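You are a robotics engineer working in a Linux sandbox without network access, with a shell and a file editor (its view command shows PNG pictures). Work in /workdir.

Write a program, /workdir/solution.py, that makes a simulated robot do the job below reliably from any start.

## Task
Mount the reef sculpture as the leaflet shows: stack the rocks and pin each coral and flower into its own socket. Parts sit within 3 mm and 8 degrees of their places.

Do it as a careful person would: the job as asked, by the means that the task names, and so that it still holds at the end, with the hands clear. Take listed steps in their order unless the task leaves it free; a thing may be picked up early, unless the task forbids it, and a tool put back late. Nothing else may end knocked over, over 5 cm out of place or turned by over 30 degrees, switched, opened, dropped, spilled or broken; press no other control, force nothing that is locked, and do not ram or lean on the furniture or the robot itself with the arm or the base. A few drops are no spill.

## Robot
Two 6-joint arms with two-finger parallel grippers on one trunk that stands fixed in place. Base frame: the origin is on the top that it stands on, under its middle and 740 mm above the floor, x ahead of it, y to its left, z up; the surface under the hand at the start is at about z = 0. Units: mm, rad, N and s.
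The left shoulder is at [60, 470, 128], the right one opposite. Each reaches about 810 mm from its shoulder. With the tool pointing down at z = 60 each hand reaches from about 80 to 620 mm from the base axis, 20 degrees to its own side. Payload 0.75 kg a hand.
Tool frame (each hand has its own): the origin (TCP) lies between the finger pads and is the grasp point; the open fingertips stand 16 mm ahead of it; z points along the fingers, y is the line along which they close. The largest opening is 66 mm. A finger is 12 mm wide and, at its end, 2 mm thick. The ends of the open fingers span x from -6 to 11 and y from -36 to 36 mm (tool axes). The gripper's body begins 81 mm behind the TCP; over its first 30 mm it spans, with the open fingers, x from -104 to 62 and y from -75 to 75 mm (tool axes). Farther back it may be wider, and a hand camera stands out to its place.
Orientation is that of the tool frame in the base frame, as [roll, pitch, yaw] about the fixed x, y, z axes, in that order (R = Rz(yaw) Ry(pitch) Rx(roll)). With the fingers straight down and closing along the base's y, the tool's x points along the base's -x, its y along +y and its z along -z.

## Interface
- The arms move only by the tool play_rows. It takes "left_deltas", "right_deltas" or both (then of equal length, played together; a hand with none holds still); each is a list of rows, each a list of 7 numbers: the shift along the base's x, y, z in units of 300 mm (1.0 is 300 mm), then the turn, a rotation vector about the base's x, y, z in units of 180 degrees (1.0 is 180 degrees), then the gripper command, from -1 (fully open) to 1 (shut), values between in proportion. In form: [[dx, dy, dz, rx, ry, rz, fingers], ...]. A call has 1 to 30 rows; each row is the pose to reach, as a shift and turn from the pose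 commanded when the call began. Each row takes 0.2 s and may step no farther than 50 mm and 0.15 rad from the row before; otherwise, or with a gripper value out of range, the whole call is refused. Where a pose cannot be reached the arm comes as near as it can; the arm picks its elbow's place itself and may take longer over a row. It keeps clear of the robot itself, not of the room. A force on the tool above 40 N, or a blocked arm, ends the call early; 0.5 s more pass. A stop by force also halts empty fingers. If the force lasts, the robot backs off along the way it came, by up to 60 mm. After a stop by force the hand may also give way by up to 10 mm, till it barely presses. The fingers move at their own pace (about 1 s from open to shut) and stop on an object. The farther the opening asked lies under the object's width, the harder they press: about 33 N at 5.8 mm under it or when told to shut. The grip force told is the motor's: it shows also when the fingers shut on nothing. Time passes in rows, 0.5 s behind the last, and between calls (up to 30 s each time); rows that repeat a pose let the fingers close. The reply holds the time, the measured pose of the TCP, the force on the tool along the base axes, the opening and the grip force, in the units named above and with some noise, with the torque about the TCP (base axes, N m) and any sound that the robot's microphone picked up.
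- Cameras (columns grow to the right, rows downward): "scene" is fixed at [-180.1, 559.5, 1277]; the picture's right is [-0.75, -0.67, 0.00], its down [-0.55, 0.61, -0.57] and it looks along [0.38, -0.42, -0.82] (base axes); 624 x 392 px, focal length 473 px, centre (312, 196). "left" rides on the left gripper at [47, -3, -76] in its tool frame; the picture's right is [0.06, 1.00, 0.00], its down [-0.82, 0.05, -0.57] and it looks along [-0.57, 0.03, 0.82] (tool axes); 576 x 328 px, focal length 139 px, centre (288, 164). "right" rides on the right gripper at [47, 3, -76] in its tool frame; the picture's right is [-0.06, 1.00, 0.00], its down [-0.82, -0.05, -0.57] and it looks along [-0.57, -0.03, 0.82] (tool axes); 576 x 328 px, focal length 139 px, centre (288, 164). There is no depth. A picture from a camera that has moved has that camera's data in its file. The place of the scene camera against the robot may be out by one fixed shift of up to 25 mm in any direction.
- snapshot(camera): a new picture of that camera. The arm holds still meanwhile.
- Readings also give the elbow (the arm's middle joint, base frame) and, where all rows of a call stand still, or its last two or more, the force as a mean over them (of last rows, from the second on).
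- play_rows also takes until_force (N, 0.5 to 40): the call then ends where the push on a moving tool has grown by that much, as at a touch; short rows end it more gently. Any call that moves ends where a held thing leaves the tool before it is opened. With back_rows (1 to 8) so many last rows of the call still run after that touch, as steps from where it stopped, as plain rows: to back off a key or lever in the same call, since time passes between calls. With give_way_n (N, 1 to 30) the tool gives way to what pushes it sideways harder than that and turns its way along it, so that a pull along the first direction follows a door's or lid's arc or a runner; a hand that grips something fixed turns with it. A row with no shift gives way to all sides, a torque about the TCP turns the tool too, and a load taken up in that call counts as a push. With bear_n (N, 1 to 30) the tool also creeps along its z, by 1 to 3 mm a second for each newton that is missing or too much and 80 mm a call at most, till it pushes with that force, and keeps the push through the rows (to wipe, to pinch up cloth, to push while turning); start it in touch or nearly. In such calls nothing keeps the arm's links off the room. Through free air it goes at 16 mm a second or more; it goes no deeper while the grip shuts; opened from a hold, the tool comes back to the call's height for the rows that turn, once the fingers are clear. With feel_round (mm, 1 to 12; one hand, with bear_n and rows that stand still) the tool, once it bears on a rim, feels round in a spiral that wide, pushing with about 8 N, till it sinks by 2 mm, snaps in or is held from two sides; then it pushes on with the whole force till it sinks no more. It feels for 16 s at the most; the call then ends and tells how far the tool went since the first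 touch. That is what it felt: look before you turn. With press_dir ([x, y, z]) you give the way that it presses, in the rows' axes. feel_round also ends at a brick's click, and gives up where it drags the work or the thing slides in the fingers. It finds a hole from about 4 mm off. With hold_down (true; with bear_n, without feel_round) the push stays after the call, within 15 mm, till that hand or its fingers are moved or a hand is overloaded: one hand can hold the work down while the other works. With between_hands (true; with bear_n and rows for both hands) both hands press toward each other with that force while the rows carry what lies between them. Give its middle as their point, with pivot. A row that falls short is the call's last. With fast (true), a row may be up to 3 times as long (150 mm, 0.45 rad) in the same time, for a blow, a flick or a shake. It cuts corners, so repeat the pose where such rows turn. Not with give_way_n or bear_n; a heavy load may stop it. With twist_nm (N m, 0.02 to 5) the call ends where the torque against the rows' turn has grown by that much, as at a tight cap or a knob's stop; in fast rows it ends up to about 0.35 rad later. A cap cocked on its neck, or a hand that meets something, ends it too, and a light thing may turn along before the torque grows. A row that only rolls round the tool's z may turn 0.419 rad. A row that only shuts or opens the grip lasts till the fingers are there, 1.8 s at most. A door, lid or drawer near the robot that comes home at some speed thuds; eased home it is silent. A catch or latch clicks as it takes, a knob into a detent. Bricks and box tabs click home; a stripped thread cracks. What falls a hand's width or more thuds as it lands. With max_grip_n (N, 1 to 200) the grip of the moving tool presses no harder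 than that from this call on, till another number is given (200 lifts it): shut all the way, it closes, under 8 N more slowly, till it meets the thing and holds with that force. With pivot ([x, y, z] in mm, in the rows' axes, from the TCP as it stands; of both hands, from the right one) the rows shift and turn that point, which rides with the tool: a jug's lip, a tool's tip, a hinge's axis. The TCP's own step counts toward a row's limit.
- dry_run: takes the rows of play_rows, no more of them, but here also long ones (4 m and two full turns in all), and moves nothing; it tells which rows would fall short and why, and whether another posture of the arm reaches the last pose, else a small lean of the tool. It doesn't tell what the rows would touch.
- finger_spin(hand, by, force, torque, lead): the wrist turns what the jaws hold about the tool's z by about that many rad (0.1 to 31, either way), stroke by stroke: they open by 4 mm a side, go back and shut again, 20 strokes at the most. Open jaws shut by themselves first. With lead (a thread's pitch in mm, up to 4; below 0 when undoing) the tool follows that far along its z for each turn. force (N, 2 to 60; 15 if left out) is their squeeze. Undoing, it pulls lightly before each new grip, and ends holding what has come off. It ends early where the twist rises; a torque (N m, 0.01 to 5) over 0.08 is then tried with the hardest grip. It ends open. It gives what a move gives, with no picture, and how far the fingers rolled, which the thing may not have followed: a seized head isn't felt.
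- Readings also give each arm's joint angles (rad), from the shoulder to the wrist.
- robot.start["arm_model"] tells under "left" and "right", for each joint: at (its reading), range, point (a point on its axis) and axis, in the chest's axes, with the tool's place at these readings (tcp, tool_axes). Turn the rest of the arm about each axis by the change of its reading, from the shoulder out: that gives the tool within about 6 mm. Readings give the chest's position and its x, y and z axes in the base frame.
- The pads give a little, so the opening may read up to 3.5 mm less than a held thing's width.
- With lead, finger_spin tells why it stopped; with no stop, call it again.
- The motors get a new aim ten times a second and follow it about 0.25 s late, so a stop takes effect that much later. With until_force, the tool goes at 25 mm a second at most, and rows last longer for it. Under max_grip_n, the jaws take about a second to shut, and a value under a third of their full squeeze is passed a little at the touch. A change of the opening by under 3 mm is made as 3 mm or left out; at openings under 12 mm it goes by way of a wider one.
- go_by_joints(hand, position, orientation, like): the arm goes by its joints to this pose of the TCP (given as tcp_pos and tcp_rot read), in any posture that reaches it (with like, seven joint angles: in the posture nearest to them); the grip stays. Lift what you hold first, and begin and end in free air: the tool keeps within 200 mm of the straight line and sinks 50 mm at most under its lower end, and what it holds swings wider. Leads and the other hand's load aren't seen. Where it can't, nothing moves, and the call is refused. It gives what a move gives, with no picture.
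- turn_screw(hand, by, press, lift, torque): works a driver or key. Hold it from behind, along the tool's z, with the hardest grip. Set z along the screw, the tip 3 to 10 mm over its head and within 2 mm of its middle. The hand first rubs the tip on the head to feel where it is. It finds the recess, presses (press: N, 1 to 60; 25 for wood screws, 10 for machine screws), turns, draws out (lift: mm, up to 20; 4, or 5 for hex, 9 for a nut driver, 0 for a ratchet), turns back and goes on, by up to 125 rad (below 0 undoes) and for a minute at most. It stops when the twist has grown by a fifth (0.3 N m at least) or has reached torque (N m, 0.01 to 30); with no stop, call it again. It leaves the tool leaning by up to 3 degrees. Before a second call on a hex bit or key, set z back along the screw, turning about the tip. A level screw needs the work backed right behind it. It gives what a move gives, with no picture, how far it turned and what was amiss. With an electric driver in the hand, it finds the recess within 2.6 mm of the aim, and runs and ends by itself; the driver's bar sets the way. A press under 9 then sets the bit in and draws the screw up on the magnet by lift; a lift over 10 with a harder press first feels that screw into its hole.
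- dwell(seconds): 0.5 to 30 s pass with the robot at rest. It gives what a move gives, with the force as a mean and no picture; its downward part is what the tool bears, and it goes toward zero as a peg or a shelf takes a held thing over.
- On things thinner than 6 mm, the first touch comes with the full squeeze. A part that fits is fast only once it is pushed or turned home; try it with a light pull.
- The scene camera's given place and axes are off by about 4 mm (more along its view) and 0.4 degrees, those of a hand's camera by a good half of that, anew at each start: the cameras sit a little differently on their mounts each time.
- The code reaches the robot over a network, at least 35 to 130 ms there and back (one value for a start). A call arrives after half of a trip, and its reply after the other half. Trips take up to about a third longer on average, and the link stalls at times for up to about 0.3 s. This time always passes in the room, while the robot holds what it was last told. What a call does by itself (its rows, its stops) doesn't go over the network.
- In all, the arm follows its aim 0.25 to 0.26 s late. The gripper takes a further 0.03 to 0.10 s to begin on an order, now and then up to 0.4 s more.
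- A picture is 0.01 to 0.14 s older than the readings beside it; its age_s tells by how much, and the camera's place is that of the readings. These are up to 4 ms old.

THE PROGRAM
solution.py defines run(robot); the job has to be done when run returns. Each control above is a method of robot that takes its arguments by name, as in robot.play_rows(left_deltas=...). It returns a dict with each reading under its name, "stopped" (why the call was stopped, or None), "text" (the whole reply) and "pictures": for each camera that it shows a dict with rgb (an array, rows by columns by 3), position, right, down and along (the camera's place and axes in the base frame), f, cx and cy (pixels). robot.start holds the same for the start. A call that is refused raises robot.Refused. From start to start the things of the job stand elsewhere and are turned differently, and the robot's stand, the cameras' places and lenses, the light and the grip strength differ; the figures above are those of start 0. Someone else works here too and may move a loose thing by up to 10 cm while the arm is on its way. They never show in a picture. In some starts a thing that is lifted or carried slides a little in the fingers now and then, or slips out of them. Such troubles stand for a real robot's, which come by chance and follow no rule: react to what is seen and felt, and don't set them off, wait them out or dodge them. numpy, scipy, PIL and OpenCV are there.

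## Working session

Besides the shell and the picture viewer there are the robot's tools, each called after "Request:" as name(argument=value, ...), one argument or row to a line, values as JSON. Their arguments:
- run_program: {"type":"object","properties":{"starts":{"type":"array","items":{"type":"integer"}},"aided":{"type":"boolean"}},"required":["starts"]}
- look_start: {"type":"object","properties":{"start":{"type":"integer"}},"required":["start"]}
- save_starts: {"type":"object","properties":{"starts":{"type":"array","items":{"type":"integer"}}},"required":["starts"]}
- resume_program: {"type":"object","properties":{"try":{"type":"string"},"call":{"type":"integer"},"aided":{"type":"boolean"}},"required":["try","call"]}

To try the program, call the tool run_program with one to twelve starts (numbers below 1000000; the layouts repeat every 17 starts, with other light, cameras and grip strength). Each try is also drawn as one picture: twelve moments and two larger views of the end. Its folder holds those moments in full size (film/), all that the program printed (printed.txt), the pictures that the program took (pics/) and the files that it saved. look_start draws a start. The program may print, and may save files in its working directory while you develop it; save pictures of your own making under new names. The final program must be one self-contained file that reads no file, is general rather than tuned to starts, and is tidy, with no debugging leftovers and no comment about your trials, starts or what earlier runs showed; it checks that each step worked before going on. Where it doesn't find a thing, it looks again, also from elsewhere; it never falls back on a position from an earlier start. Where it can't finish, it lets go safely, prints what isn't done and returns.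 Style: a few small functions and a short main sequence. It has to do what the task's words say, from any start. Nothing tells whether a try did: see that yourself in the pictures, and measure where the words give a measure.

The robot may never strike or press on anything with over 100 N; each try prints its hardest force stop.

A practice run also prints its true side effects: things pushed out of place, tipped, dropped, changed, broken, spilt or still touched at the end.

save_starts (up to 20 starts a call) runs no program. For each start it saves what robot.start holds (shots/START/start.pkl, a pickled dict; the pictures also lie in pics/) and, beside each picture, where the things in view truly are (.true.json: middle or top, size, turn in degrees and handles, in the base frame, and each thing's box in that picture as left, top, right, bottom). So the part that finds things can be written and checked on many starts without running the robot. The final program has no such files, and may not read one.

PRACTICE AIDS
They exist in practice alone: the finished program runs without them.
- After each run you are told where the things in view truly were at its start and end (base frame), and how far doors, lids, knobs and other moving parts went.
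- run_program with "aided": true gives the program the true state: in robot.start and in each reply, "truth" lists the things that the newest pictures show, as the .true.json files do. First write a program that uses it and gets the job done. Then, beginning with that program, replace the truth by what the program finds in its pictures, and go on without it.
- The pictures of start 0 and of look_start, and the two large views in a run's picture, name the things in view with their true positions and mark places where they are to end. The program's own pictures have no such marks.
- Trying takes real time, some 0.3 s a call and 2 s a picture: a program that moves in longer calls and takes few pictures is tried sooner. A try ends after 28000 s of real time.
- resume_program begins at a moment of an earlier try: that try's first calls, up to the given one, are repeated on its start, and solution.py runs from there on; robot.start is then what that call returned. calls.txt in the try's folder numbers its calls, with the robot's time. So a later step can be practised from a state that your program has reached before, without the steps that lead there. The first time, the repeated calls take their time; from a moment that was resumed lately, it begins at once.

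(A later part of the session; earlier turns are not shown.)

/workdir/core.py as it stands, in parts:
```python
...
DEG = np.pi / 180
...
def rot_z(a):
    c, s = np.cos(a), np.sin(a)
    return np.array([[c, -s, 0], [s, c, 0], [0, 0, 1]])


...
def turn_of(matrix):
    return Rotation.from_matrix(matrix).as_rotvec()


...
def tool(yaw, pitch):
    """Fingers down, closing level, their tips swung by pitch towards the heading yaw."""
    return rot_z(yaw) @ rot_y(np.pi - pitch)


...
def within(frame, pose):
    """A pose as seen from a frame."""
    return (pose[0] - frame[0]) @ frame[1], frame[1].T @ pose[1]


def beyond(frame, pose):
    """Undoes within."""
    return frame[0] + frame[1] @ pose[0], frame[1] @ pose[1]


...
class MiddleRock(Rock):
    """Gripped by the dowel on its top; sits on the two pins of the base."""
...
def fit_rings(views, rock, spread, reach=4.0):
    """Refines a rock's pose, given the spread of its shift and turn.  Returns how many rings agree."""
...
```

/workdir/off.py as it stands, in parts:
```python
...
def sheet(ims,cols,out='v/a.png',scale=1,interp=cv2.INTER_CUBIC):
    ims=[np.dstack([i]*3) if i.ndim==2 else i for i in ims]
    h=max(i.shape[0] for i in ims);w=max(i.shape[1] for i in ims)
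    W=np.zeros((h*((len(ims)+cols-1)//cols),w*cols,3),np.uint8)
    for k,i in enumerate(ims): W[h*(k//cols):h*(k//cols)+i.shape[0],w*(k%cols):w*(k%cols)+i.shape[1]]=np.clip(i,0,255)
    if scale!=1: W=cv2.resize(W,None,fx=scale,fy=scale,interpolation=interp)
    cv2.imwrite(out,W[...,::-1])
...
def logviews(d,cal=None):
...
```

```bash
cd /workdir && cat src/45_leaflet.py src/50_scene.py src/60_plan.py
```

```text
# ---------------------------------------------------------------- the boards and the leaflet

BOARD_HALF = np.array([159.0, 120.0])


def find_boards(views, furniture):
    """The two boards that hold the kit: rectangles darker and redder than the table."""
    def board_tint(rgb, grey):
        red, blue, light = chroma(rgb, grey)
        return np.clip(0.75 * red + 0.66 * blue - 0.1 * light, -0.06, 0.14)

    plane = table_map(BOARD_TOP, 2.0)
    score = cv2.blur(overhead(views, plane, board_tint), (3, 3))
    score = np.minimum(score - np.percentile(score, 30), 0.08)
    for solid in furniture:
        score[solid.gap(plane) < 30] = 0
    edge = np.array([(s, t) for t in np.linspace(-0.9, 0.9, 13) for s in (-1, 1)])
    edge = np.vstack([edge, edge[:, ::-1]])
    marks = np.vstack([np.c_[edge * BOARD_HALF + np.trunc(edge) * out, 0 * edge[:, 0]] for out in (-4, -12, 4, 12)])
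    boards = []
    for _ in range(2):
        contrast, place, axes = best_layout(score, plane, marks, np.arange(-6, 6.1, 0.5) * DEG,
                                            np.repeat([1, 1, -1, -1], len(edge)))
        note("board", contrast, place, heading(axes[:, 0]) / DEG)  #D
        if contrast < 0.008:
            raise Trouble("a board is not in sight")
        boards.append(Solid(place, axes, BOARD_HALF, BOARD_TOP))
        score[boards[-1].gap(plane - UP) < 0] = 0
    return boards


def disc_kind(rgb, grey):
    """The kind of part that a disc of the leaflet stands for."""
    red, blue, _ = (np.median(c) for c in chroma(rgb, grey))
    if np.hypot(red, blue) < 0.12:
        return "lily"
    hues = {"rose": 25, "coral": -5, "dahlia": -78, "frill": -145, "sponge": 135}
    return max(hues, key=lambda kind: np.cos(hues[kind] * DEG - np.arctan2(blue, red)))


def read_leaflet(views, spots, marks):
    """The room that the leaflet takes up, and the kind of part that its plan shows at each of these marks."""
    discs = np.array([place for kind, place, _ in spots if place[2] > 70 and kind != "lily"])
    if len(discs) < 8:
        raise Trouble("the leaflet is not in sight")
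    centre = np.median(discs, 0)
    x, y, z = (discs - centre).T
    shift, skew, lean = adjust(lambda p: (x - 30 * p[0] - p[1] * y - p[2] * z) / 3, 3, 10)
    normal = unit(np.array([-1, skew, lean]))
    left = unit(np.cross(normal, UP))
    axes = np.column_stack([np.cross(left, normal), left, normal])
    sheet = grid(0, (170, 280), 2.0) @ axes.T + centre + [30 * shift, 0, 0]
    pictures = [(view, *view.sample(sheet)) for view in views if unit(view.eye - centre) @ normal > 0.6]
    colourful = sum(seen * ramp(np.hypot(*chroma(rgb, view.arm.grey)[:2]), 0.1, 0.3) for view, rgb, seen in pictures)
    colourful = cv2.blur(colourful / np.maximum(sum(seen for _, _, seen in pictures), 1), (9, 9))
    signs = np.where(marks.any(1), 1, -1)
    between = (marks[:, None] + marks)[np.triu(abs(norm(marks[:, None] - marks, axis=2) - 66) < 8)] / 2
    _, centre, _ = best_layout(colourful, sheet, np.vstack([marks, between]), [0.0], np.r_[signs, [-1] * len(between)])
    kinds = []
    for mark in marks:
        disc = (np.c_[AROUND, 0 * AROUND[:, 0]][None] * 13 + mark) @ axes.T + centre
        shown = sorted(((norm(v.eye - disc[0, 0]), v, *v.sample(disc)) for v, _, _ in pictures), key=lambda s: s[0])
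        votes = [disc_kind(rgb, view.arm.grey) for _, view, rgb, seen in shown if seen.all()][:5]
        if not votes:
            raise Trouble("a part of the leaflet is not in sight")
        kinds.append(max(votes, key=votes.count))
        note(mark[:2], votes) if len(set(votes)) > 1 else None  #D
    note("leaflet", centre, normal, "".join(k[0] for k in kinds))  #D
    middle = centre - 70 * left
    return [Solid(middle + 3 * axes[:, 0] + 2 * normal, axes, (155, 214), 170)], kinds


# ---------------------------------------------------------------- what is where

# Places to look from: x, distance from the middle, z, and the tool's yaw towards the middle and pitch.
LOOKOUTS = [
    (180, 200, 170, 30, -20), (180, 160, 170, 0, -20), (140, 200, 170, -30, -20), (260, 240, 170, -90, -20),
    (330, 450, 170, -70, 30), (400, 330, 170, -45, 35), (280, 0, 200, 20, 40), (300, 60, 190, 10, 12),
    (430, 230, 190, 20, 30), (340, 120, 180, 70, 25), (380, 40, 190, 100, 15), (380, 150, 190, 110, 35),
    (270, 330, 170, 130, 15), (220, 360, 170, 150, -20), (220, 480, 170, 120, -20), (220, 480, 170, 90, -20),
    (460, 440, 170, 90, -20), (460, 440, 170, 120, -20), (540, 360, 170, 150, -20), (580, 440, 170, 90, -20),
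    (620, 400, 200, 30, 20), (620, 400, 200, 0, 20), (540, 400, 170, -60, -20), (470, 430, 200, -10, 28)]


class Seat:
    """Where a thing of one kind belongs on a rock."""

    def __init__(self, name, rock, point):
        self.name, self.rock, self.point, self.thing = name, rock, point, None

    @property
    def pose(self):
        return self.rock.at(self.point), self.rock.axes


class Scene:
    def __init__(self, robot):
        self.arms = [Arm(robot, side) for side in ("left", "right")]
        self.rocks = self.base, self.middle, self.peak = Base(), MiddleRock(), PeakRock()
        self.seats = [Seat(top.name, below, top.height * UP) for below, top in zip(self.rocks, self.rocks[1:])]
        self.parts, self.boards, self.leaflet = [], [], []
        self.furniture = [Solid([340, 0, TABLE_TOP], np.eye(3), (900, 900), 200), column(1300 * UP, np.eye(3), 60, 1300)]
        self.furniture += self.feet()

    def feet(self):
        return [column(np.r_[(arm.shoulder + arm.errors[6:9])[:2], z], np.eye(3), r, z)
                for arm in self.arms for r, z in ((108, 22), (72, 170))]

    def things(self):
        held = [arm.held for arm in self.arms]
        return [t for t in [*self.rocks, *self.parts] if t.place is not None and t not in held]

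    def solids(self, *without):
        return self.furniture + self.boards + self.leaflet + [s for t in self.things() if t not in without for s in t.solids()]

    def outlines(self, views, part):
        rocks = [t.solids()[0] for t in self.things() if isinstance(t, Rock)]
        parts = [t for t in self.things() if isinstance(t, Part)]
        return outlines_of(views, part, self.boards + self.leaflet + rocks, rocks, parts)

    def identify(self, views, part):
        ground = ground_under(self.solids(*self.parts), part.middle())
        return identify(self.outlines(views, part), part, ground)

    def move_with(self, rock, before):
        """What is mounted on a rock follows it from the pose that it had."""
        for seat in self.seats:
            if seat.rock is rock and seat.thing:
                was = seat.thing.pose
                seat.thing.pose = beyond(rock.pose, within(before, was))
                self.move_with(seat.thing, was)

    def learn_kit(self, views):
        """Finds what stays as it is: the arms' errors, the cameras' colours, the boards and the plan."""
        calibrate(self.arms, views)
        np.save("cal.npy", [arm.errors for arm in self.arms])  #D
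        self.furniture[2:] = self.feet()
        find_rock(views, self.base, [PLATE_TOP])
        for arm in self.arms:
            samples = [v.sample(grid(self.base.place, 25, 5)) for v in views if v.arm is arm]
            arm.grey = np.median(np.vstack([rgb[seen] for rgb, seen in samples]), 0)
        self.boards = find_boards(views, self.furniture[1:])
        sockets = [(rock, socket) for rock in self.rocks for socket in rock.sockets]
        self.leaflet, kinds = read_leaflet(views, coloured_spots(views), np.array([s for _, s in sockets]))
        self.seats[2:] = [Seat(kind, rock, socket - PIN * UP) for kind, (rock, socket) in zip(kinds, sockets)]

    def locate_base(self, views, spots):
        before = self.base.pose
        find_rock(views, self.base, [PLATE_TOP], spots)
        gold = [overhead(views, grid(self.base.at(self.base.label * [s, s, 1]), 9, 3),
                         lambda rgb, grey: tinted(rgb, grey, "yellow")).mean() for s in (1, -1)]
        if gold[1] > gold[0] + 0.05:
            self.base.axes = self.base.axes @ rot_z(np.pi)
        self.move_with(self.base, before)

    def locate_rocks(self, views):
        for k, rock in enumerate(self.rocks):
            if k and not rock.mounted:
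                floors = [BOARD_TOP, TABLE_TOP] + [below.place[2] for below in self.rocks[:k]]
                find_rock(views, rock, floors, taken=[below.at(s) for below in self.rocks[:k] for s in below.sockets])

    def locate_parts(self, views, spots):
        self.parts = [t for t in self.parts if t.mounted or t not in self.things()]
        fixed, found = self.solids(*self.parts), []
        for kind, place, votes in sorted(spots, key=lambda s: -s[2]):
            height = place[2] - ground_under(fixed, place + 10 * UP)
            if (-3 < height < 45 and norm(place - self.base.at(self.base.label)) > 12
                    and all(s.gap(place) > 6 for s in self.leaflet + self.furniture[1:])
                    and all(norm(t.middle() - place) > 20 for t in self.things() if isinstance(t, Part))):
                found.append(Part(kind, place - Part(kind, np.zeros(3), np.eye(3)).middle(), np.eye(3)))
                self.parts.append(found[-1])
        agreement = {part: self.identify(views, part) for part in found}
        for part in sorted(found, key=agreement.get):
            wanted = sum(seat.name == part.name for seat in self.seats)
            note(part.name, part.place, round(np.arccos(part.axes[2, 2]) / DEG), round(heading(part.axes[:, 2]) / DEG), agreement[part])  #D
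            if agreement[part] < 0.2 or sum(t.name == part.name for t in self.parts) > wanted:
                note("   dropped")  #D
                self.parts.remove(part)

    def locate(self, views):
        """Finds everything anew; while a hand is full, only the base."""
        if not self.leaflet:
            self.learn_kit(views)
        spots = coloured_spots(views)
        self.locate_base(views, spots)
        if not any(arm.held for arm in self.arms):
            self.locate_rocks(views)
            self.locate_parts(views, spots)


# ---------------------------------------------------------------- keeping clear

# Balls that fill the hand, in the tool frame: x, y, z and radius.  Finger balls are for a shut gripper.
FINGER_BALLS = np.array([(1 + x * (5.5 + 0.34 * d), side * y, 16 - d, 0.03 * d) for d in (0, 5, 10, 16, 23, 32, 46, 65)
                         for x in (-1, 0, 1) for y in (0.01 + 0.07 * d, 2 + 0.41 * d) for side in (-1, 1)])
BODY_BALLS = np.array([(x, y, -84, 16) for x in (-7, 7) for y in range(-66, 67, 22)] + [
    (52, 0, -82, 15), (30, 0, -85, 10), (-85, -10, -116, 30), (-85, 10, -116, 30), (-50, 0, -125, 18),
    (0, 0, -120, 34), (0, 0, -160, 48), (0, 0, -200, 50)])
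ENOUGH = 7.0


def hand_balls(opening, carried=()):
    """The hand at this opening, with points (tool frame) of what it carries."""
    fingers = FINGER_BALLS + np.sign(FINGER_BALLS) * [0, opening / 2, 0, 0]
    return np.vstack([fingers, BODY_BALLS, *[np.c_[points, np.zeros(len(points))] for points in carried]])


def clearance(arm, stations, balls, solids, enough=ENOUGH):
    """The least gap between the solids and the hand or forearm, at each of these readings."""
    points = []
    for q in stations:
        place, axes = arm.pose(q)
        forearm = (rot_z(q[0] + arm.errors[0]) @ rot_y(q[1] + q[2]))[:, 2]
        points.append(place + np.vstack([balls[:, :3] @ axes.T, -HAND * axes[:, 2] - np.outer([60, 120, 180], forearm)]))
    points, radii = np.array(points), np.r_[balls[:, 3], 45, 45, 45]
    gaps = np.full(len(points), enough)
    for solid in solids:
        near = solid.gap(points[:, 0]) < 430
        if near.any():
            gaps[near] = np.minimum(gaps[near], (solid.gap(points[near]) - radii).min(1))
    return gaps


def strain(q):
    """How awkward a posture is, on the scale of a clearance."""
    return 3 * ramp(q[2], 0.8, 0.5) + 2 * ramp(q[4], 0.5, 0.25) + 0.6 * abs(q[3]) + 0.25 * abs(q[5]) - 0.4 * q[2]


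def rate(arm, poses, balls, solids, rise=35.0):
    """How good each pose of the tool is, to be come to from above."""
    scores = np.full(len(poses), -np.inf)
    stations = {k: arm.joints(*pose) for k, pose in enumerate(poses) if pose[1][2, 2] < -0.3}
    stations = {k: q for k, q in stations.items() if allowed(q) and allowed(arm.joints(poses[k][0] + rise * UP, poses[k][1]))}
    if stations:
        for (k, q), gap in zip(stations.items(), clearance(arm, stations.values(), balls, solids)):
            if gap > 0.3:
                scores[k] = gap - max(3 - gap, 0) - strain(q) - 15 * abs(poses[k][1][2, 1])
    return scores


def route(scene, arm, goal):
    """Readings that lead to the goal over everything on the table."""
    held = arm.held
    carried = [(s.rim() - held.place) @ held.axes @ arm.hold[1].T + arm.hold[0] for s in held.solids()] if held else []
    balls, solids = hand_balls(max(arm.width, arm.opening), carried), scene.solids()
    ends = clearance(arm, [arm.q, goal], balls, solids, 20.0)

    def raised(q, rise):
        place, axes = arm.pose(q)
        high = arm.joints(place + rise * UP, axes)
        stretch = max(BEND + 0.35 - high[2], 0)
        return np.clip(high + [0, -stretch / 2, stretch, 0, 0, 0], LOWEST + 0.01, HIGHEST - 0.01)

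    def free(a, b, least):
        count = int(max(norm(arm.pose(a)[0] - arm.pose(b)[0]), 250 * abs(a - b).max()) / 12) + 2
        return clearance(arm, np.linspace(a, b, count), balls, solids, 20.0).min() >= least

    if free(arm.q, goal, 18):
        return [goal]
    hub = arm.joints([290, 250 * arm.sign, 280], tool(-0.7 * arm.sign, 0))
    for via in ([], [hub]):
        for up, down in sorted(product((20, 60, 100, 150, 210), repeat=2), key=sum):
            over = [raised(arm.q, up), *via, raised(goal, down)]
            if (all(free(a, b, 18) for a, b in zip(over, over[1:]))
                    and free(arm.q, over[0], min(ends[0], 6) - 3) and free(over[-1], goal, min(ends[1], 6) - 3)):
                return over + [goal]
    raise Trouble(f"the {arm.side} arm finds no free way")


# ---------------------------------------------------------------- choosing grips

OPEN_BY, RELEASE_BY = 14.0, 9.0    # how much wider than a thing the fingers are before and after they hold it


def best_of(scores, choices):
    k = int(np.argmax(scores))
    return scores[k], choices[k]


def plan_pick(scene, arm, thing, hold, pose):
    """Score and pose (turned about its axis, if it is round) in which to take a thing."""
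    turns = [(pose[0], pose[1] @ rot_z(turn)) for turn in thing.turns]
    balls = hand_balls(min(thing.width + OPEN_BY, WIDE))
    return best_of(rate(arm, [holder(p, hold) for p in turns], balls, scene.solids(thing)), turns)


def plan_seat(scene, arm, thing, hold, seat):
    """Score, turn about the seat's axis and the height above the seat at which to let go."""
    place, axes = seat.pose
    lean = np.degrees(np.arctan2(-hold[1][0, 2], -hold[1][2, 2]))
    part = isinstance(thing, Part)
    if part and not 15 < lean < 66:
        return -np.inf, None
    ways = list(product(thing.turns, (0.0, 3.0, 6.0) if part else (0.0,)))
    poses = [holder((place + short * UP, axes @ rot_z(turn)), hold) for turn, short in ways]
    scores = rate(arm, poses, hand_balls(min(thing.width + RELEASE_BY, WIDE)), scene.solids(thing), 45.0)
    return best_of(scores - [0.5 * short for _, short in ways] - 0.06 * abs(lean - 38) * part, ways)


def resting_places(scene, part, seat):
    """Poses on the table, with their scores, from which a part can go straight into its seat."""
    solids = scene.solids(part)[1:]
    spots = grid([260, 0, 12], (160, 500), 20).reshape(-1, 3)
    room = np.min([solid.gap(spots) for solid in solids], 0)
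    spots = sorted(spots[room > 42], key=lambda spot: abs(spot[1]) + 0.3 * abs(spot[0] - 150))
    chosen = []
    for spot in spots:
        if len(chosen) < 9 and all(norm(spot - other) > 55 for other in chosen):
            chosen.append(spot)
    tilted = [rot_z(yaw * DEG) @ rot_y(part.rest_tilt * DEG) for yaw in range(0, 360, 20)]
    rests = [((spot - 22 * axes[:, 2]) * [1, 1, 0] + 2.5 * UP, axes) for spot in chosen for axes in tilted]
    scores = np.full(len(rests), -np.inf)
    for arm, hold in product(scene.arms, part.holds()[:5]):
        onward = plan_seat(scene, arm, part, hold, seat)[0]
        if onward > -np.inf:
            poses = [holder(rest, hold) for rest in rests]
            scores = np.maximum(scores, np.minimum(onward, rate(arm, poses, hand_balls(part.width + OPEN_BY), scene.solids(part))))
    return [(scores[k], rests[k]) for k in np.argsort(-scores)[:60] if scores[k] > -np.inf]


def plan_lay(scene, arm, part, hold, rests):
    """Score, pose in which to let go of a part and the pose in which it then rests."""
    ways, scores = [], []
    for (score, rest), tilt in product(rests, (part.rest_tilt, 80, 100)):
        axes = rest[1] @ rot_y((tilt - part.rest_tilt) * DEG)
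        tip = rest[0] + part.neck * (rest[1][:, 2] - axes[:, 2])
        lowest = min(solid.rim()[:, 2].min() for solid in Part(part.name, tip, axes).solids())
        ways.append(((tip + (TABLE_TOP + 0.5 - lowest) * UP, axes), rest))
        scores.append(score - 0.03 * (tilt - part.rest_tilt))
    if not ways:
        return -np.inf, None
    laying = rate(arm, [holder(pose, hold) for pose, _ in ways], hand_balls(part.width + OPEN_BY), scene.solids(part))
    return best_of(np.minimum(laying, scores) + 0.2 * np.maximum(laying, scores) - 1, ways)


def plan_grip(scene, thing, seat):
    """The arm, hold and pose in which to take a thing: for its seat, or else for laying it down better."""
    picks = [(*plan_pick(scene, arm, thing, hold, thing.pose), arm, hold) for arm in scene.arms for hold in thing.holds()]
    picks = [pick for pick in picks if pick[0] > -np.inf]
    if not picks:
        raise Trouble(f"the {thing.name} cannot be gripped where it is")
    onward = [plan_seat(scene, arm, thing, hold, seat)[0] for _, _, arm, hold in picks]
    if isinstance(thing, Part) and max(min(a, pick[0]) for a, pick in zip(onward, picks)) < 3:
        rests = resting_places(scene, thing, seat)
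        onward = [max(a, plan_lay(scene, arm, thing, hold, rests)[0] - 2) for a, (_, _, arm, hold) in zip(onward, picks)]
    score, (_, pose, arm, hold) = best_of([min(a, pick[0]) + 0.3 * max(a, pick[0]) for a, pick in zip(onward, picks)], picks)
    note("grip", thing.name, arm.side, "score", score, "pick", _, "hold", np.degrees(np.arctan2(-hold[1][0, 2], -hold[1][2, 2])))  #D
    if score == -np.inf:
        raise Trouble(f"no grip brings the {thing.name} to its place")
    return arm, hold, pose


def plan_looks(scene, arm, point, count):
    """Readings for close pictures of a point from sides that differ."""
    poses = [(point - axes @ [28, 0, depth], axes) for depth in (55, 85) for yaw in range(0, 360, 20)
             for axes in [tool(yaw * DEG, pitch * DEG) for pitch in (-35, -10, 15, 40)]]
    stations = [q for q in (arm.joints(*pose) for pose in poses) if allowed(q)]
    if not stations:
        return []
    solids = scene.solids()
    stations = np.array(stations)[clearance(arm, stations, hand_balls(WIDE), solids, 20.0) > 15]
    eyes = np.array([beyond(arm.pose(q), arm.lens())[0] for q in stations]).reshape(-1, 3)
    lines = np.linspace(point, eyes, 30)[1:]
    hidden = np.any([(s.gap(lines) < 2).any(0) for s in solids if s.gap(point) > 4], 0)
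    stations, eyes = stations[~hidden], eyes[~hidden]
    chosen, apart, last = [], np.full(len(stations), 0.9), arm.q
    while len(chosen) < count and len(stations) and apart.max() > 0.25:
        k = np.argmax(apart - 0.12 * abs(stations - last).max(1) - 0.05 * np.array([strain(q) for q in stations])
                      - norm(eyes - point, axis=1) / 400)
        apart = np.minimum(apart, norm(unit(eyes - point) - unit(eyes[k] - point), axis=1))
        chosen.append(last := stations[k])
    return chosen
```

```bash
cd /workdir && cat src/70_act.py src/90_main.py; cat off.py
```

```text
# ---------------------------------------------------------------- going and looking

def park(scene, arm):
    goal = arm.joints([300, 470 * arm.sign, 260], tool(0, 0))
    if abs(goal - arm.q).max() > 0.12:
        arm.travel(route(scene, arm, goal))


def go(scene, arm, goal):
    """Takes an arm to these readings, once the other one is out of the way."""
    park(scene, scene.arms[arm is scene.arms[0]])
    arm.travel(route(scene, arm, goal))


def look_from(scene, arm, stations):
    views = []
    for q in stations:
        go(scene, arm, q)
        views.append(arm.look())
    return views


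def survey(scene):
    """Looks over the table with the free hands."""
    views = []
    for arm in scene.arms:
        if not arm.held:
            arm.opening = WIDE
            views += look_from(scene, arm, [arm.joints([x, y * arm.sign, z], tool(-yaw * arm.sign * DEG, pitch * DEG))
                                            for x, y, z, yaw, pitch in LOOKOUTS])
    scene.locate(views)


def look_around(scene, point, count=3):
    """Close pictures of a point, by the arm on its side."""
    arm = min(scene.arms, key=lambda a: norm(a.shoulder - point) + 0.2 * norm(a.pose()[0] - point))
    arm.opening = WIDE
    return look_from(scene, arm, plan_looks(scene, arm, point, count))


def examine(scene, thing):
    """Measures from close by how a loose thing rests, and its neighbours too."""
    views = look_around(scene, thing.middle())
    if isinstance(thing, Rock):
        found = thing.refit(scene, views, at_rest(thing, 3))
    else:
        guess = thing.middle()
        others = [part for part in scene.parts if part is not thing]
        spots = [place for kind, place, _ in coloured_spots(views, 2) if TINTS[kind] == TINTS[thing.name]
                 and norm(place - guess) < min([50] + [norm(place - part.middle()) for part in others])]
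        trials = []
        for middle in spots[:2] + [guess]:
            thing.place = thing.place + middle - thing.middle()
            trials.append((scene.identify(views, thing), thing.pose))
            if trials[-1][0] > 0.6:
                break
        agreement, thing.pose = max(trials, key=lambda trial: trial[0])
        found = agreement > 0.4
        for part in others:
            if not part.mounted and norm(part.middle() - thing.middle()) < 70:
                before = part.pose
                if len(scene.outlines(views, part)) < 2 or scene.identify(views, part) < 0.4:
                    part.pose = before
    note("examined", thing.name, found, thing.place, round(np.arccos(thing.axes[2, 2]) / DEG), round(heading(thing.axes[:, 2]) / DEG))  #D
    if not found:
        raise Trouble(f"the {thing.name} is not where it was")


# ---------------------------------------------------------------- handling things

HOVER = 35.0
SEARCH = [(0, 0), (2.5, 0), (-2.5, 0), (0, 2.5), (0, -2.5), (4.5, 0), (-4.5, 0)]


def check_hold(scene, arm, view):
    """Makes sure that the thing is still in the fingers, and measures how it sits there."""
    thing = arm.held
    if arm.width < thing.width - 12:
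        arm.held = None
        raise Trouble(f"the {thing.name} has slipped out")
    thing.pose = beyond(view.tool, arm.hold)
    spread = np.kron(np.eye(2), view.tool[1]) * [1.5, 0.7, 1.5, 0.02, 0.05, 0.02]
    if thing.refit(scene, [view], spread):
        note("      hold", within(view.tool, thing.pose)[0] - arm.hold[0], turn_of(within(view.tool, thing.pose)[1] @ arm.hold[1].T) / DEG, arm.width)  #D
        arm.hold = within(view.tool, thing.pose)
    else:
        note("      hold not seen")  #D


def pick(scene, thing, seat):
    examine(scene, thing)
    arm, hold, thing.pose = plan_grip(scene, thing, seat)
    arm.opening = min(thing.width + OPEN_BY, WIDE)
    place, axes = holder(thing.pose, hold)
    go(scene, arm, arm.joints(place + HOVER * UP, axes))
    expected = thing.place
    if not thing.refit(scene, [arm.look()], at_rest(thing, 3)) or norm(thing.place - expected) > 8:
        raise Trouble(f"the {thing.name} is not where it was")
    place, axes = holder(thing.pose, hold)
    arm.settle(place + 22 * UP, axes, 1.2)
    arm.creep(place + 8 * UP, axes)
    arm.settle(place, axes, 0.8)
    note("      at grip", arm.pose()[0] - place)  #D
    arm.look()  #D
    arm.grip(0)
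    if abs(arm.width - thing.width) > 7:
        raise Trouble(f"the fingers missed the {thing.name}")
    offset, turn = within(arm.pose(), thing.pose)
    arm.held, arm.hold, arm.origin = thing, (offset - (offset + thing.grip * turn[:, 2]) * [0, 1, 0], turn), thing.pose
    arm.creep(arm.pose()[0] + 16 * UP, axes, 3.0)
    arm.creep(place + HOVER * UP, axes, 6.0)
    check_hold(scene, arm, arm.look())


def lower(arm, place, axes):
    """Lowers the tool gently to a pose; returns by how much it is held up."""
    short = arm.creep(place, axes, 2.5, learn=False)[2]
    return short if short < 0.5 else arm.creep(place - 3 * UP, axes, learn=False)[2] - 3


def let_go(arm, by):
    """Eases off, opens the fingers and draws them up."""
    width = arm.width
    arm.ease()
    arm.grip(min(width + by, WIDE))
    arm.held = None
    place, axes = arm.pose()
    arm.creep(place + HOVER * UP, axes, 5.0, learn=False)


def sighted(scene, arm, seat):
    """Takes a picture of the held thing and its seat.  Returns the seat's pose as seen there, or None."""
    view, rock = arm.look(), copy(seat.rock)
    check_hold(scene, arm, view)
    rings = fit_rings([view], rock, np.diag([2, 2, 0.5, 0.002, 0.002, 0.01]))
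    note("      seat", rings, rock.at(seat.point) - seat.pose[0])  #D
    if isinstance(arm.held, Rock):
        return (rock.at(seat.point), rock.axes) if rings >= 2 else None
    ring = ring_near([view], rock.at(seat.point + PIN * UP), 3.0)
    note("      ring", None if ring is None else ring - PIN * UP - seat.pose[0])  #D
    return None if ring is None else (ring - PIN * UP, rock.axes)


def over(arm, target, height, aside=0.0):
    """The tool's pose that has the held thing so high above a target pose."""
    return holder((target[0] + height * UP + aside, target[1]), arm.hold)


def sight_seat(scene, arm, seat, turn):
    """Brings the held thing over its seat; returns the seat's pose, seen from there or else from beside it."""
    target, height = beyond(seat.pose, (0 * UP, rot_z(turn))), arm.held.entry + 32
    across = over(arm, target, 0)[1][:, 1] * [1, 1, 0]
    go(scene, arm, arm.joints(*over(arm, target, height)))
    seen = sighted(scene, arm, seat)
    if seen is None:
        go(scene, arm, arm.joints(*over(arm, target, height + 10, -np.sign(across[0]) * 1.3 * max(seat.rock.half) * across)))
        seen = sighted(scene, arm, seat)
        go(scene, arm, arm.joints(*over(arm, target, height)))
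    if seen is None:
        raise Trouble(f"the place of the {seat.name} is not where it was")
    return beyond(seen, (0 * UP, rot_z(turn)))


def set_in(scene, arm, seat, turn, short):
    """Feels the held thing into its seat and lets go."""
    thing, target = arm.held, sight_seat(scene, arm, seat, turn)
    arm.settle(*over(arm, target, thing.entry + 14), 1.5)
    target = (sighted(scene, arm, seat) or target)[0], target[1]
    forwards = rot_z(heading(-over(arm, target, 0)[1][:, 0]))
    for step in SEARCH:
        aside = forwards[:, :2] @ step
        arm.settle(*over(arm, target, thing.entry + 4, aside), 0.6)
        note("      over", step, arm.pose()[0] - over(arm, target, thing.entry + 4, aside)[0])  #D
        arm.look()  #D
        a = lower(arm, *over(arm, target, max(thing.entry - 7, short), aside))
        b = lower(arm, *over(arm, target, short, aside)) if a < 2.5 else 99
        note("      in", a, b, arm.pose()[0] - over(arm, target, short, aside)[0])  #D
        arm.look()  #D
        if b < 3:
            thing.pose = target
            return let_go(arm, RELEASE_BY)
        arm.creep(*over(arm, target, thing.entry + 9, aside), learn=False)
    arm.creep(*over(arm, target, thing.entry + 25), learn=False)
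    raise Trouble(f"the {thing.name} does not go in")


def put_down(scene, arm, seat):
    """Sets a rock back where it was; lays a part on the table, where it can be gripped for its seat."""
    thing = arm.held
    pose = rest = arm.origin
    if isinstance(thing, Part):
        score, way = plan_lay(scene, arm, thing, arm.hold, resting_places(scene, thing, seat))
        note("lay", score, way and way[1][0])  #D
        if score > -np.inf:
            pose, rest = way
    place, axes = holder(pose, arm.hold)
    go(scene, arm, arm.joints(place + HOVER * UP, axes))
    arm.settle(place + 8 * UP, axes, 1.5)
    lower(arm, place, axes)
    thing.pose = rest
    let_go(arm, OPEN_BY)


def is_seated(scene, thing, seat, views):
    """Measures whether a thing sits in its seat."""
    thing.pose = seat.pose
    if isinstance(thing, Rock):
        rock = copy(seat.rock)
        spread = np.diag([2, 2, 2, 0.02, 0.02, 0.02])
        there = rock.refit(scene, views, at_rest(rock, 2)) and thing.refit(scene, views, spread)
        offset, turn = within((rock.at(seat.point), rock.axes), thing.pose)
        thing.pose = beyond(seat.pose, (offset, turn))
        note("seated", thing.name, there, offset, turn_of(turn) / DEG)  #D
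        return there and norm(offset) < 2.5 and norm(turn_of(turn)) < 4 * DEG
    there = thing.refit(scene, views, np.diag([0.6, 0.6, 3, 0.01, 0.01, 0]))
    rise = thing.place[2] - seat.pose[0][2]
    note("seated", thing.name, there, thing.place - seat.pose[0])  #D
    return there and rise < 2.5


# ---------------------------------------------------------------- the job

def thing_for(scene, seat):
    """The loose thing for a seat; parts of one kind are shared out so that they travel least sideways."""
    if seat.name not in TINTS:
        return next(rock for rock in scene.rocks if rock.name == seat.name)
    seats = [s for s in scene.seats if s.name == seat.name and not s.thing]
    parts = [p for p in scene.parts if p.name == seat.name and not p.mounted]
    cost = np.subtract.outer([s.pose[0][1] for s in seats], [p.place[1] for p in parts]) ** 2
    for i, j in zip(*linear_sum_assignment(cost)):
        if seats[i] is seat:
            return parts[j]
    raise Trouble(f"no loose {seat.name} is in sight")


def advance(scene, seat, regrip):
    """Takes the next step towards filling a seat."""
    arm = next((arm for arm in scene.arms if arm.held), None)
    if arm is None:
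        return pick(scene, thing_for(scene, seat), seat)
    thing = arm.held
    score, way = plan_seat(scene, arm, thing, arm.hold, seat)
    note("seat plan", score, way)  #D
    if score < -3 or regrip:
        return put_down(scene, arm, seat)
    set_in(scene, arm, seat, *way)
    if not is_seated(scene, thing, seat, [arm.look()] if isinstance(thing, Part) else look_around(scene, thing.place)):
        raise Trouble(f"the {thing.name} does not sit right")
    thing.mounted, seat.thing = True, thing


def back_off(scene):
    """After trouble: frees empty fingers and lifts the hands."""
    for arm in scene.arms:
        if arm.held and arm.width < arm.held.width - 12:
            arm.held = None
        if not arm.held and arm.opening < 1:
            arm.grip(min(max(arm.width + OPEN_BY, 46), WIDE))
        place, axes = arm.pose()
        if place[2] < 150:
            arm.creep(place + 25 * UP, axes, 6.0, learn=False)


def fill(scene, seat):
    note("=====", seat.name, seat.rock.name, seat.point)  #D
    misses = 0
    for _ in range(8):
        try:
            advance(scene, seat, misses > 1)
        except Trouble as trouble:
            note("TROUBLE", trouble)  #D
            misses += 1
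            back_off(scene)
            survey(scene)
        if seat.thing:
            return
        misses *= any(arm.held for arm in scene.arms)


def run(robot):
    scene = Scene(robot)
    for arm in scene.arms:
        arm.anchor()
    survey(scene)
    for seat in scene.seats[:2] + sorted(scene.seats[2:], key=lambda s: (round(s.pose[0][2] / 20), -s.point[0])):
        fill(scene, seat)
        if any(arm.held for arm in scene.arms) or not (seat.thing or seat.name in TINTS):
            break
    for arm in scene.arms:
        park(scene, arm)
    robot.snapshot(camera="scene")  #D
    note("open", [seat.name for seat in scene.seats if not seat.thing])  #D
import pickle,os,time,sys
from core import *
np.set_printoptions(precision=2,suppress=True,linewidth=170)
def sheet(ims,cols,out='v/a.png',scale=1,interp=cv2.INTER_CUBIC):
    ims=[np.dstack([i]*3) if i.ndim==2 else i for i in ims]
    h=max(i.shape[0] for i in ims);w=max(i.shape[1] for i in ims)
    W=np.zeros((h*((len(ims)+cols-1)//cols),w*cols,3),np.uint8)
    for k,i in enumerate(ims): W[h*(k//cols):h*(k//cols)+i.shape[0],w*(k%cols):w*(k%cols)+i.shape[1]]=np.clip(i,0,255)
    if scale!=1: W=cv2.resize(W,None,fx=scale,fy=scale,interpolation=interp)
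    cv2.imwrite(out,W[...,::-1])
class Stub: pass
def survey6(s,fresh=False):
    L=pickle.load(open(f'runs/006_start{s}/log.pkl','rb'));r=Stub();r.start=L[0][1]
    arms=[Arm(r,h) for h in ('left','right')];f=f'v/cal{s}.npy'
    if os.path.exists(f) and not fresh:
        for a,e in zip(arms,np.load(f)): a.errors=e
    V=[View(arms[e[1]=='right'],e[2]['pictures'][e[1]]) for e in L if e[0]=='snap' and e[1]!='scene']
    if not arms[0].errors.any():
        t=time.time();calibrate(arms,V);np.save(f,[a.errors for a in arms]);print('cal',s,time.time()-t)
        for a in arms: print(a.errors*np.r_[[57.3]*6,1,1,1,57.3,57.3,1,1,1,[57.3]*3])
    truth={}
    for e in L:
        if e[0]=='snap':
            for t in e[2].get('truth') or []: truth[str(t['centre'])]=t
    return arms,V,list(truth.values())
def setgrey(arms,V):
    for a in arms:
        c=[x.sample(grid([350,-40,42],25,5)) for x in V if x.arm is a];a.grey=np.median(np.vstack([k[s] for k,s in c]),0)
NM={'pinned rose':'rose','pinned tube sponge':'sponge','pinned dahlia':'dahlia','pinned lettuce coral':'frill','pinned branch coral':'coral'}
SHIFT={0:(7.5,0,0),2:(1,-3,0),7:(0,0,0),9:(-1,0,0),14:(-1.5,-1,0),15:(-4,0,0)}
def readlog(d):
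    f=open(f'runs/{d}/log.pkl','rb');L=[]
    while True:
        try: e=pickle.load(f)
        except Exception: return L
        L.append(e)
def pics(r):
    return {**r,'pictures':{k:{**p,'rgb':cv2.imdecode(p['rgb'],-1)} for k,p in (r.get('pictures') or {}).items()}}
def logviews(d,cal=None):
    L=readlog(d);r=Stub();r.start=pics(L[0][2]);arms=[Arm(r,h) for h in ('left','right')];V={}
    for a,e in zip(arms,np.load(f'runs/{d}/cal.npy') if cal is None else cal): a.errors=e
    for k,(n,kw,rep) in enumerate(L):
        if 'left_tcp_pos' in rep:
            for a in arms: a.read(rep)
        if n=='snapshot' and kw['camera']!='scene':
            V[k]=View(arms[kw['camera']=='right'],pics(rep)['pictures'][kw['camera']]);V[k].poses=[(*a.pose(),a.width,a.q) for a in arms];V[k].truth=rep.get('truth')
    return arms,V,L
import core
def note(*a): print(*[round(float(x),2) if isinstance(x,(float,np.floating)) else x for x in a])
core.note=note
def scene6(s):
    arms,V,T=survey6(s);r=Stub();r.start=pickle.load(open(f'runs/006_start{s}/log.pkl','rb'))[0][1]
    S=Scene(r);S.arms=arms;core.calibrate=lambda a,v:0;S.locate(V);return S,V,T
```

```bash
cd /workdir && export OMP_NUM_THREADS=1 OPENBLAS_NUM_THREADS=1 && cat > t4.py <<'E'
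from off import *
arms,V,L=logviews('009_start3')
ks=[k for k in V if 108<k<125 or 172<k<179]
print(ks)
sheet([V[k].rgb for k in ks[:8]],2,scale=1.5)
E
python3 t4.py
```

```text
[109, 113, 117, 119, 121, 175, 177]
```

View /workdir/v/a.png

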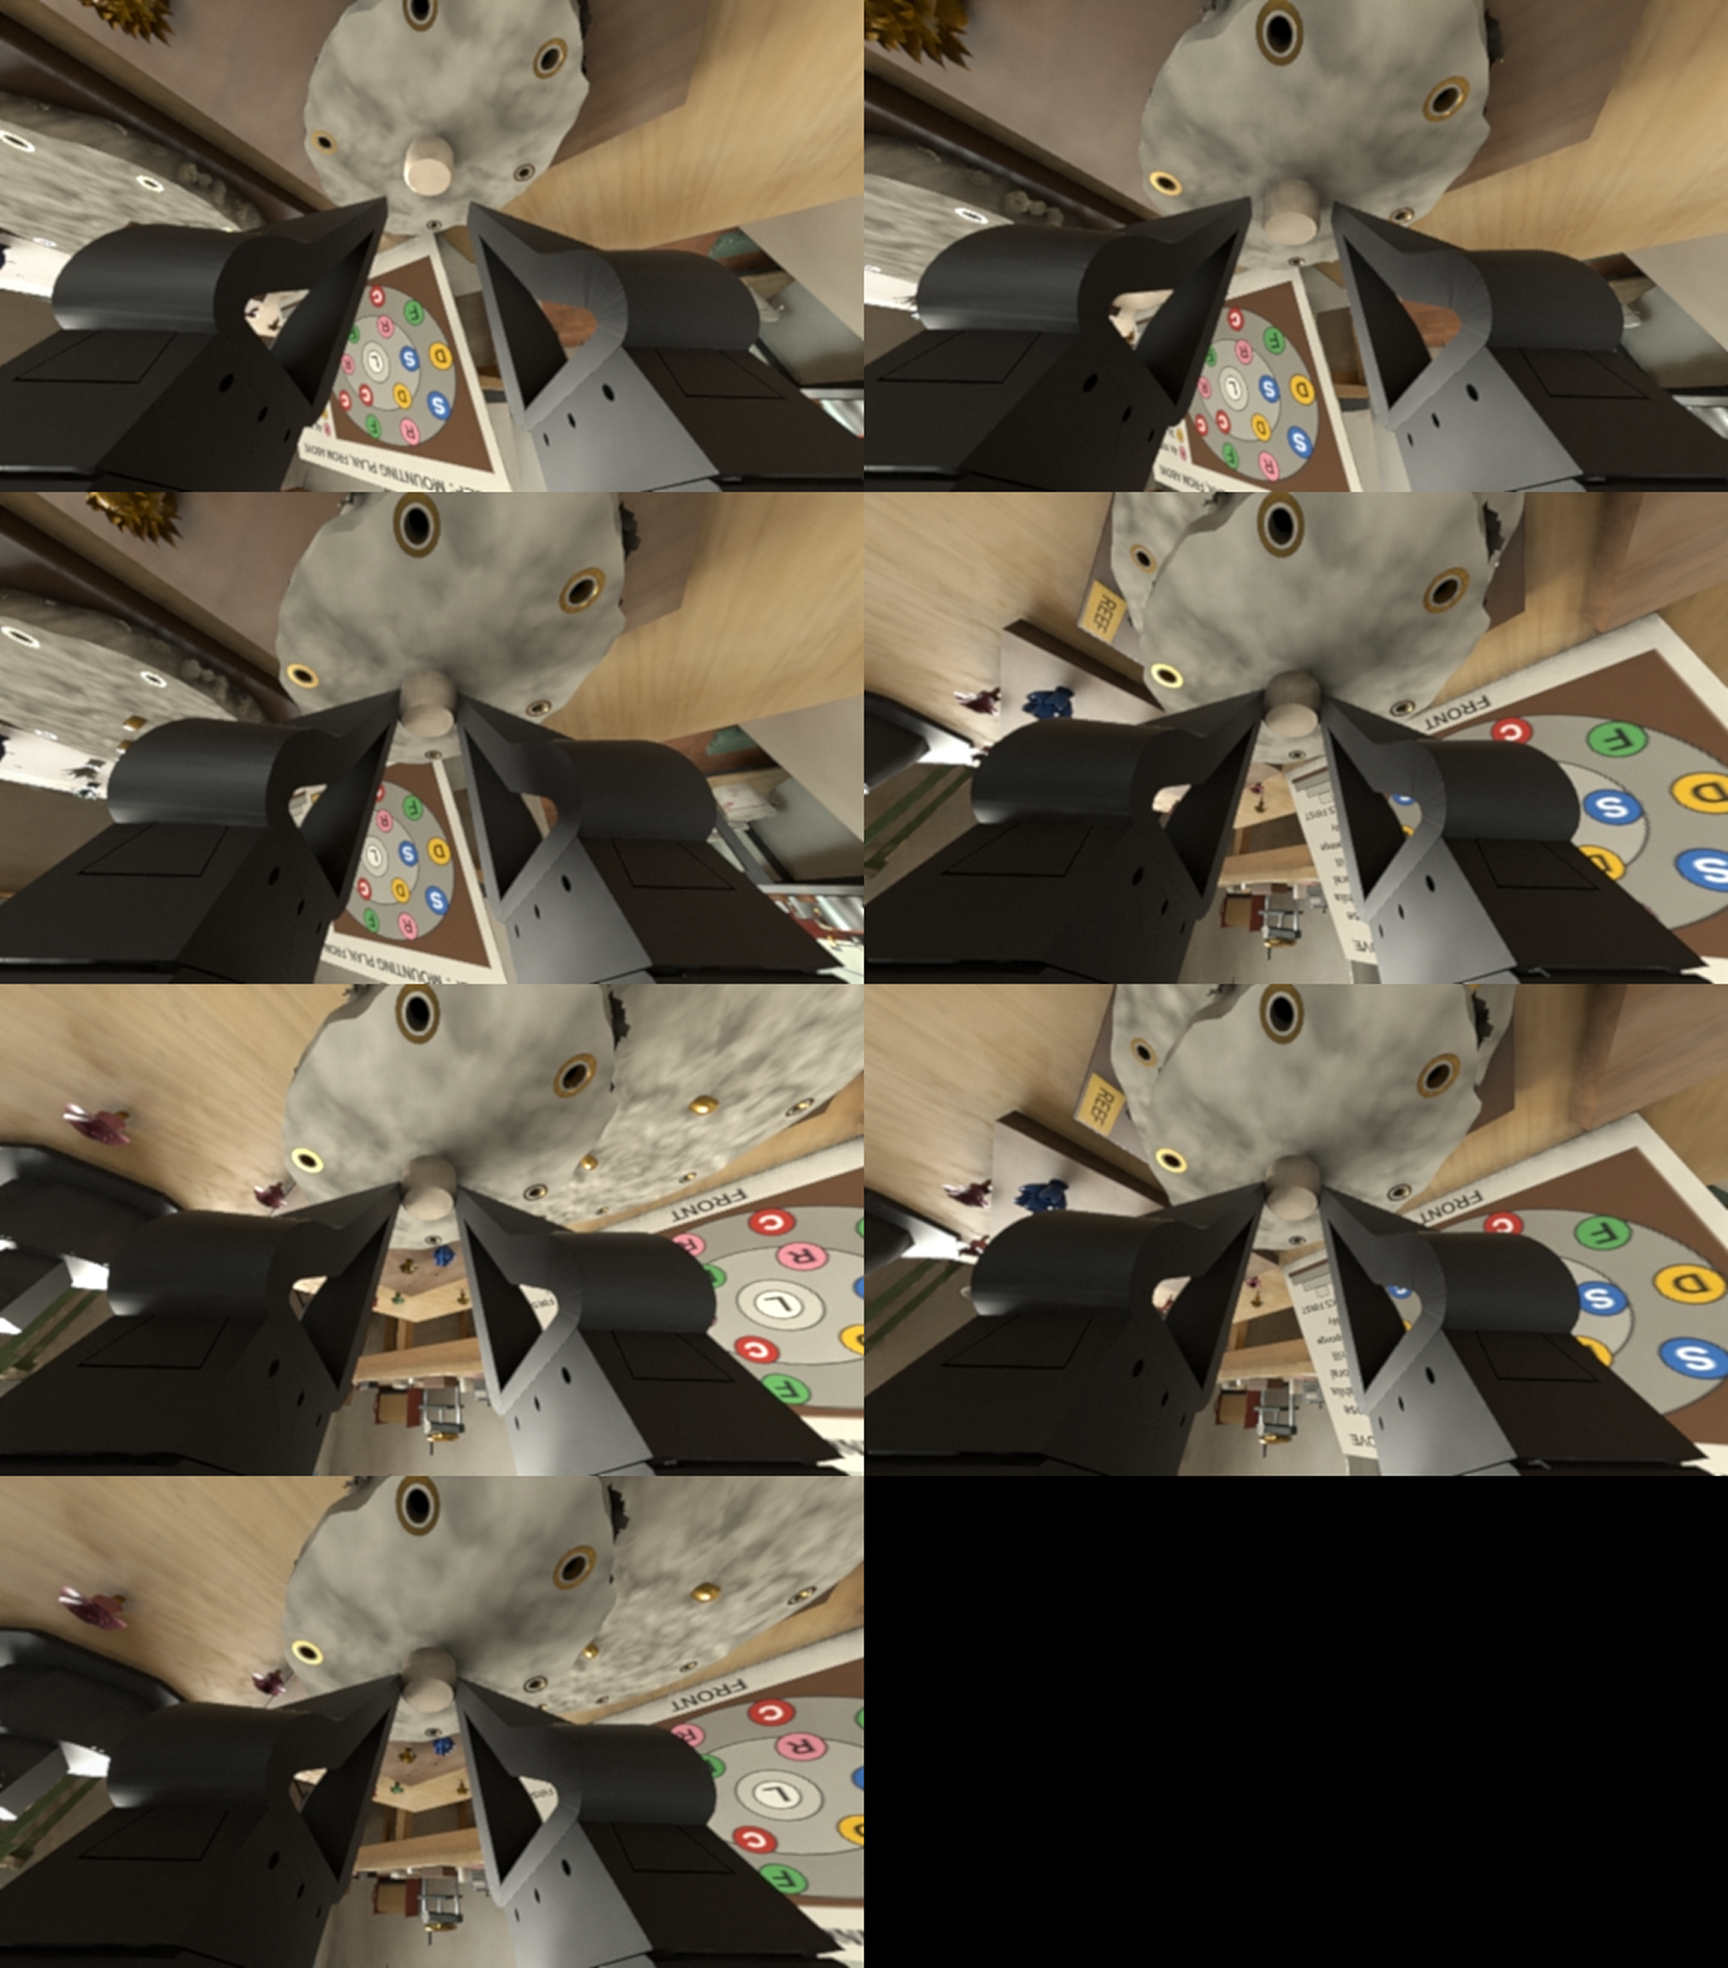

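```bash
cd /workdir && export OMP_NUM_THREADS=1 OPENBLAS_NUM_THREADS=1 && cat > t4.py <<'E'
from off import *
arms,V,L=logviews('009_start3')
m=MiddleRock();m.place=np.array([448.6,352,53.1]);m.axes=rot_z(6.1*DEG)
hold=within(V[113].tool,m.pose)
for k in [113,117,119,121,175,177]:
    v=V[k];m.pose=beyond(v.tool,hold)
    sp=np.kron(np.eye(2), v.tool[1]) * [4, 1, 4, 0.02, 0.08, 0.02]
    n=fit_rings([v],m,sp,12);n2=fit_rings([v],m,sp,4)
    h=within(v.tool,m.pose)
    print(k,n,n2,h[0],h[0]-hold[0],turn_of(h[1]@hold[1].T)/DEG,v.width,[ (t['name'],t['centre']) for t in v.truth if 'middle' in t['name']])
for k in range(110,124): print(k,L[k][0],L[k][2].get('left_grip_force'),L[k][2].get('left_ft_force'),L[k][2].get('left_gripper_width'))
print(L[120][2]['text'])
E
python3 t4.py
```

```text
113 3 3 [ 5.65 -0.49 20.  ] [-0.17  0.03  0.2 ] [ 0.29 -0.17  0.38] 37.9 [('middle rock', [445.0, 350.0, 46.0])]
117 3 3 [ 5.52  0.4  20.35] [-0.3   0.92  0.55] [ 1.33 -1.39  0.34] 25.3 [('middle rock', [443.0, 351.0, 76.0])]
119 3 3 [ 5.69 -0.03 20.06] [-0.13  0.48  0.26] [ 0.92 -1.6   0.72] 25.3 [('middle rock', [345.0, 65.0, 104.0])]
121 3 3 [ 7.69 -0.33 24.8 ] [1.87 0.19 5.  ] [ 0.6  -0.99  0.38] 25.3 [('middle rock', [232.0, -51.0, 107.0])]
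175 3 3 [ 7.56 -0.15 24.88] [1.75 0.37 5.08] [ 0.94 -1.55  0.42] 25.3 [('middle rock', [344.0, 66.0, 99.0])]
177 3 3 [ 7.58 -0.29 24.89] [1.76 0.23 5.08] [ 0.62 -1.35  0.36] 25.3 [('middle rock', [235.0, -54.0, 109.0])]
110 play_rows 0.0 [2.0, 0.1, 1.5] 37.9
111 play_rows 0.0 [0.8, -0.3, 1.3] 37.9
112 play_rows 0.1 [0.6, 0.4, 2.4] 37.9
113 snapshot None None None
114 play_rows 33.0 [1.2, 1.6, 4.0] 25.3
115 play_rows 32.7 [0.3, 0.5, -9.6] 25.3
116 play_rows 32.9 [-0.7, -0.6, -8.5] 25.3
117 snapshot None None None
118 play_rows 33.0 [-4.6, 6.6, -7.9] 25.3
119 snapshot None None None
120 play_rows 32.8 [-2.9, 9.8, -7.8] 25.3
121 snapshot None None None
122 play_rows 32.8 [4.9, -7.3, -5.8] 25.3
123 play_rows 33.0 [-0.7, 0.1, -8.6] 25.3
time: 176.5
left_tcp_pos: [233.0, -45.2, 139.0]
left_tcp_rot: [-3.091, 0.246, 2.518]
left_ft_force: [-2.9, 9.8, -7.8]
left_wrist_torque: [-0.11, 0.03, -0.03]
left_gripper_width: 25.3
left_grip_force: 32.8
left_joint angles: [1.288, 0.517, 0.0, 1.145, -0.115, 1.257, 0.681]
left_elbow: [116.0, 278.1, 359.0]
right_tcp_pos: [298.2, -468.8, 258.9]
right_tcp_rot: [3.112, -0.014, 3.094]
right_ft_force: [1.4, 0.8, -0.2]
right_wrist_torque: [-0.03, 0.0, -0.04]
right_gripper_width: 65.9
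right_grip_force: 0.1
right_joint angles: [-0.019, -0.386, 0.0, 1.855, 0.03, 1.686, 0.031]
right_elbow: [2.0, -469.1, 428.1]
left joints allow a turn about the tool's z of: [3.665, -2.269]
chest position: [-0.0, -0.1, 128.0]
chest axes: [[1.0, 0.0, 0.0], [0.0, 1.0, 0.0], [0.0, 0.0, 1.0]]
```

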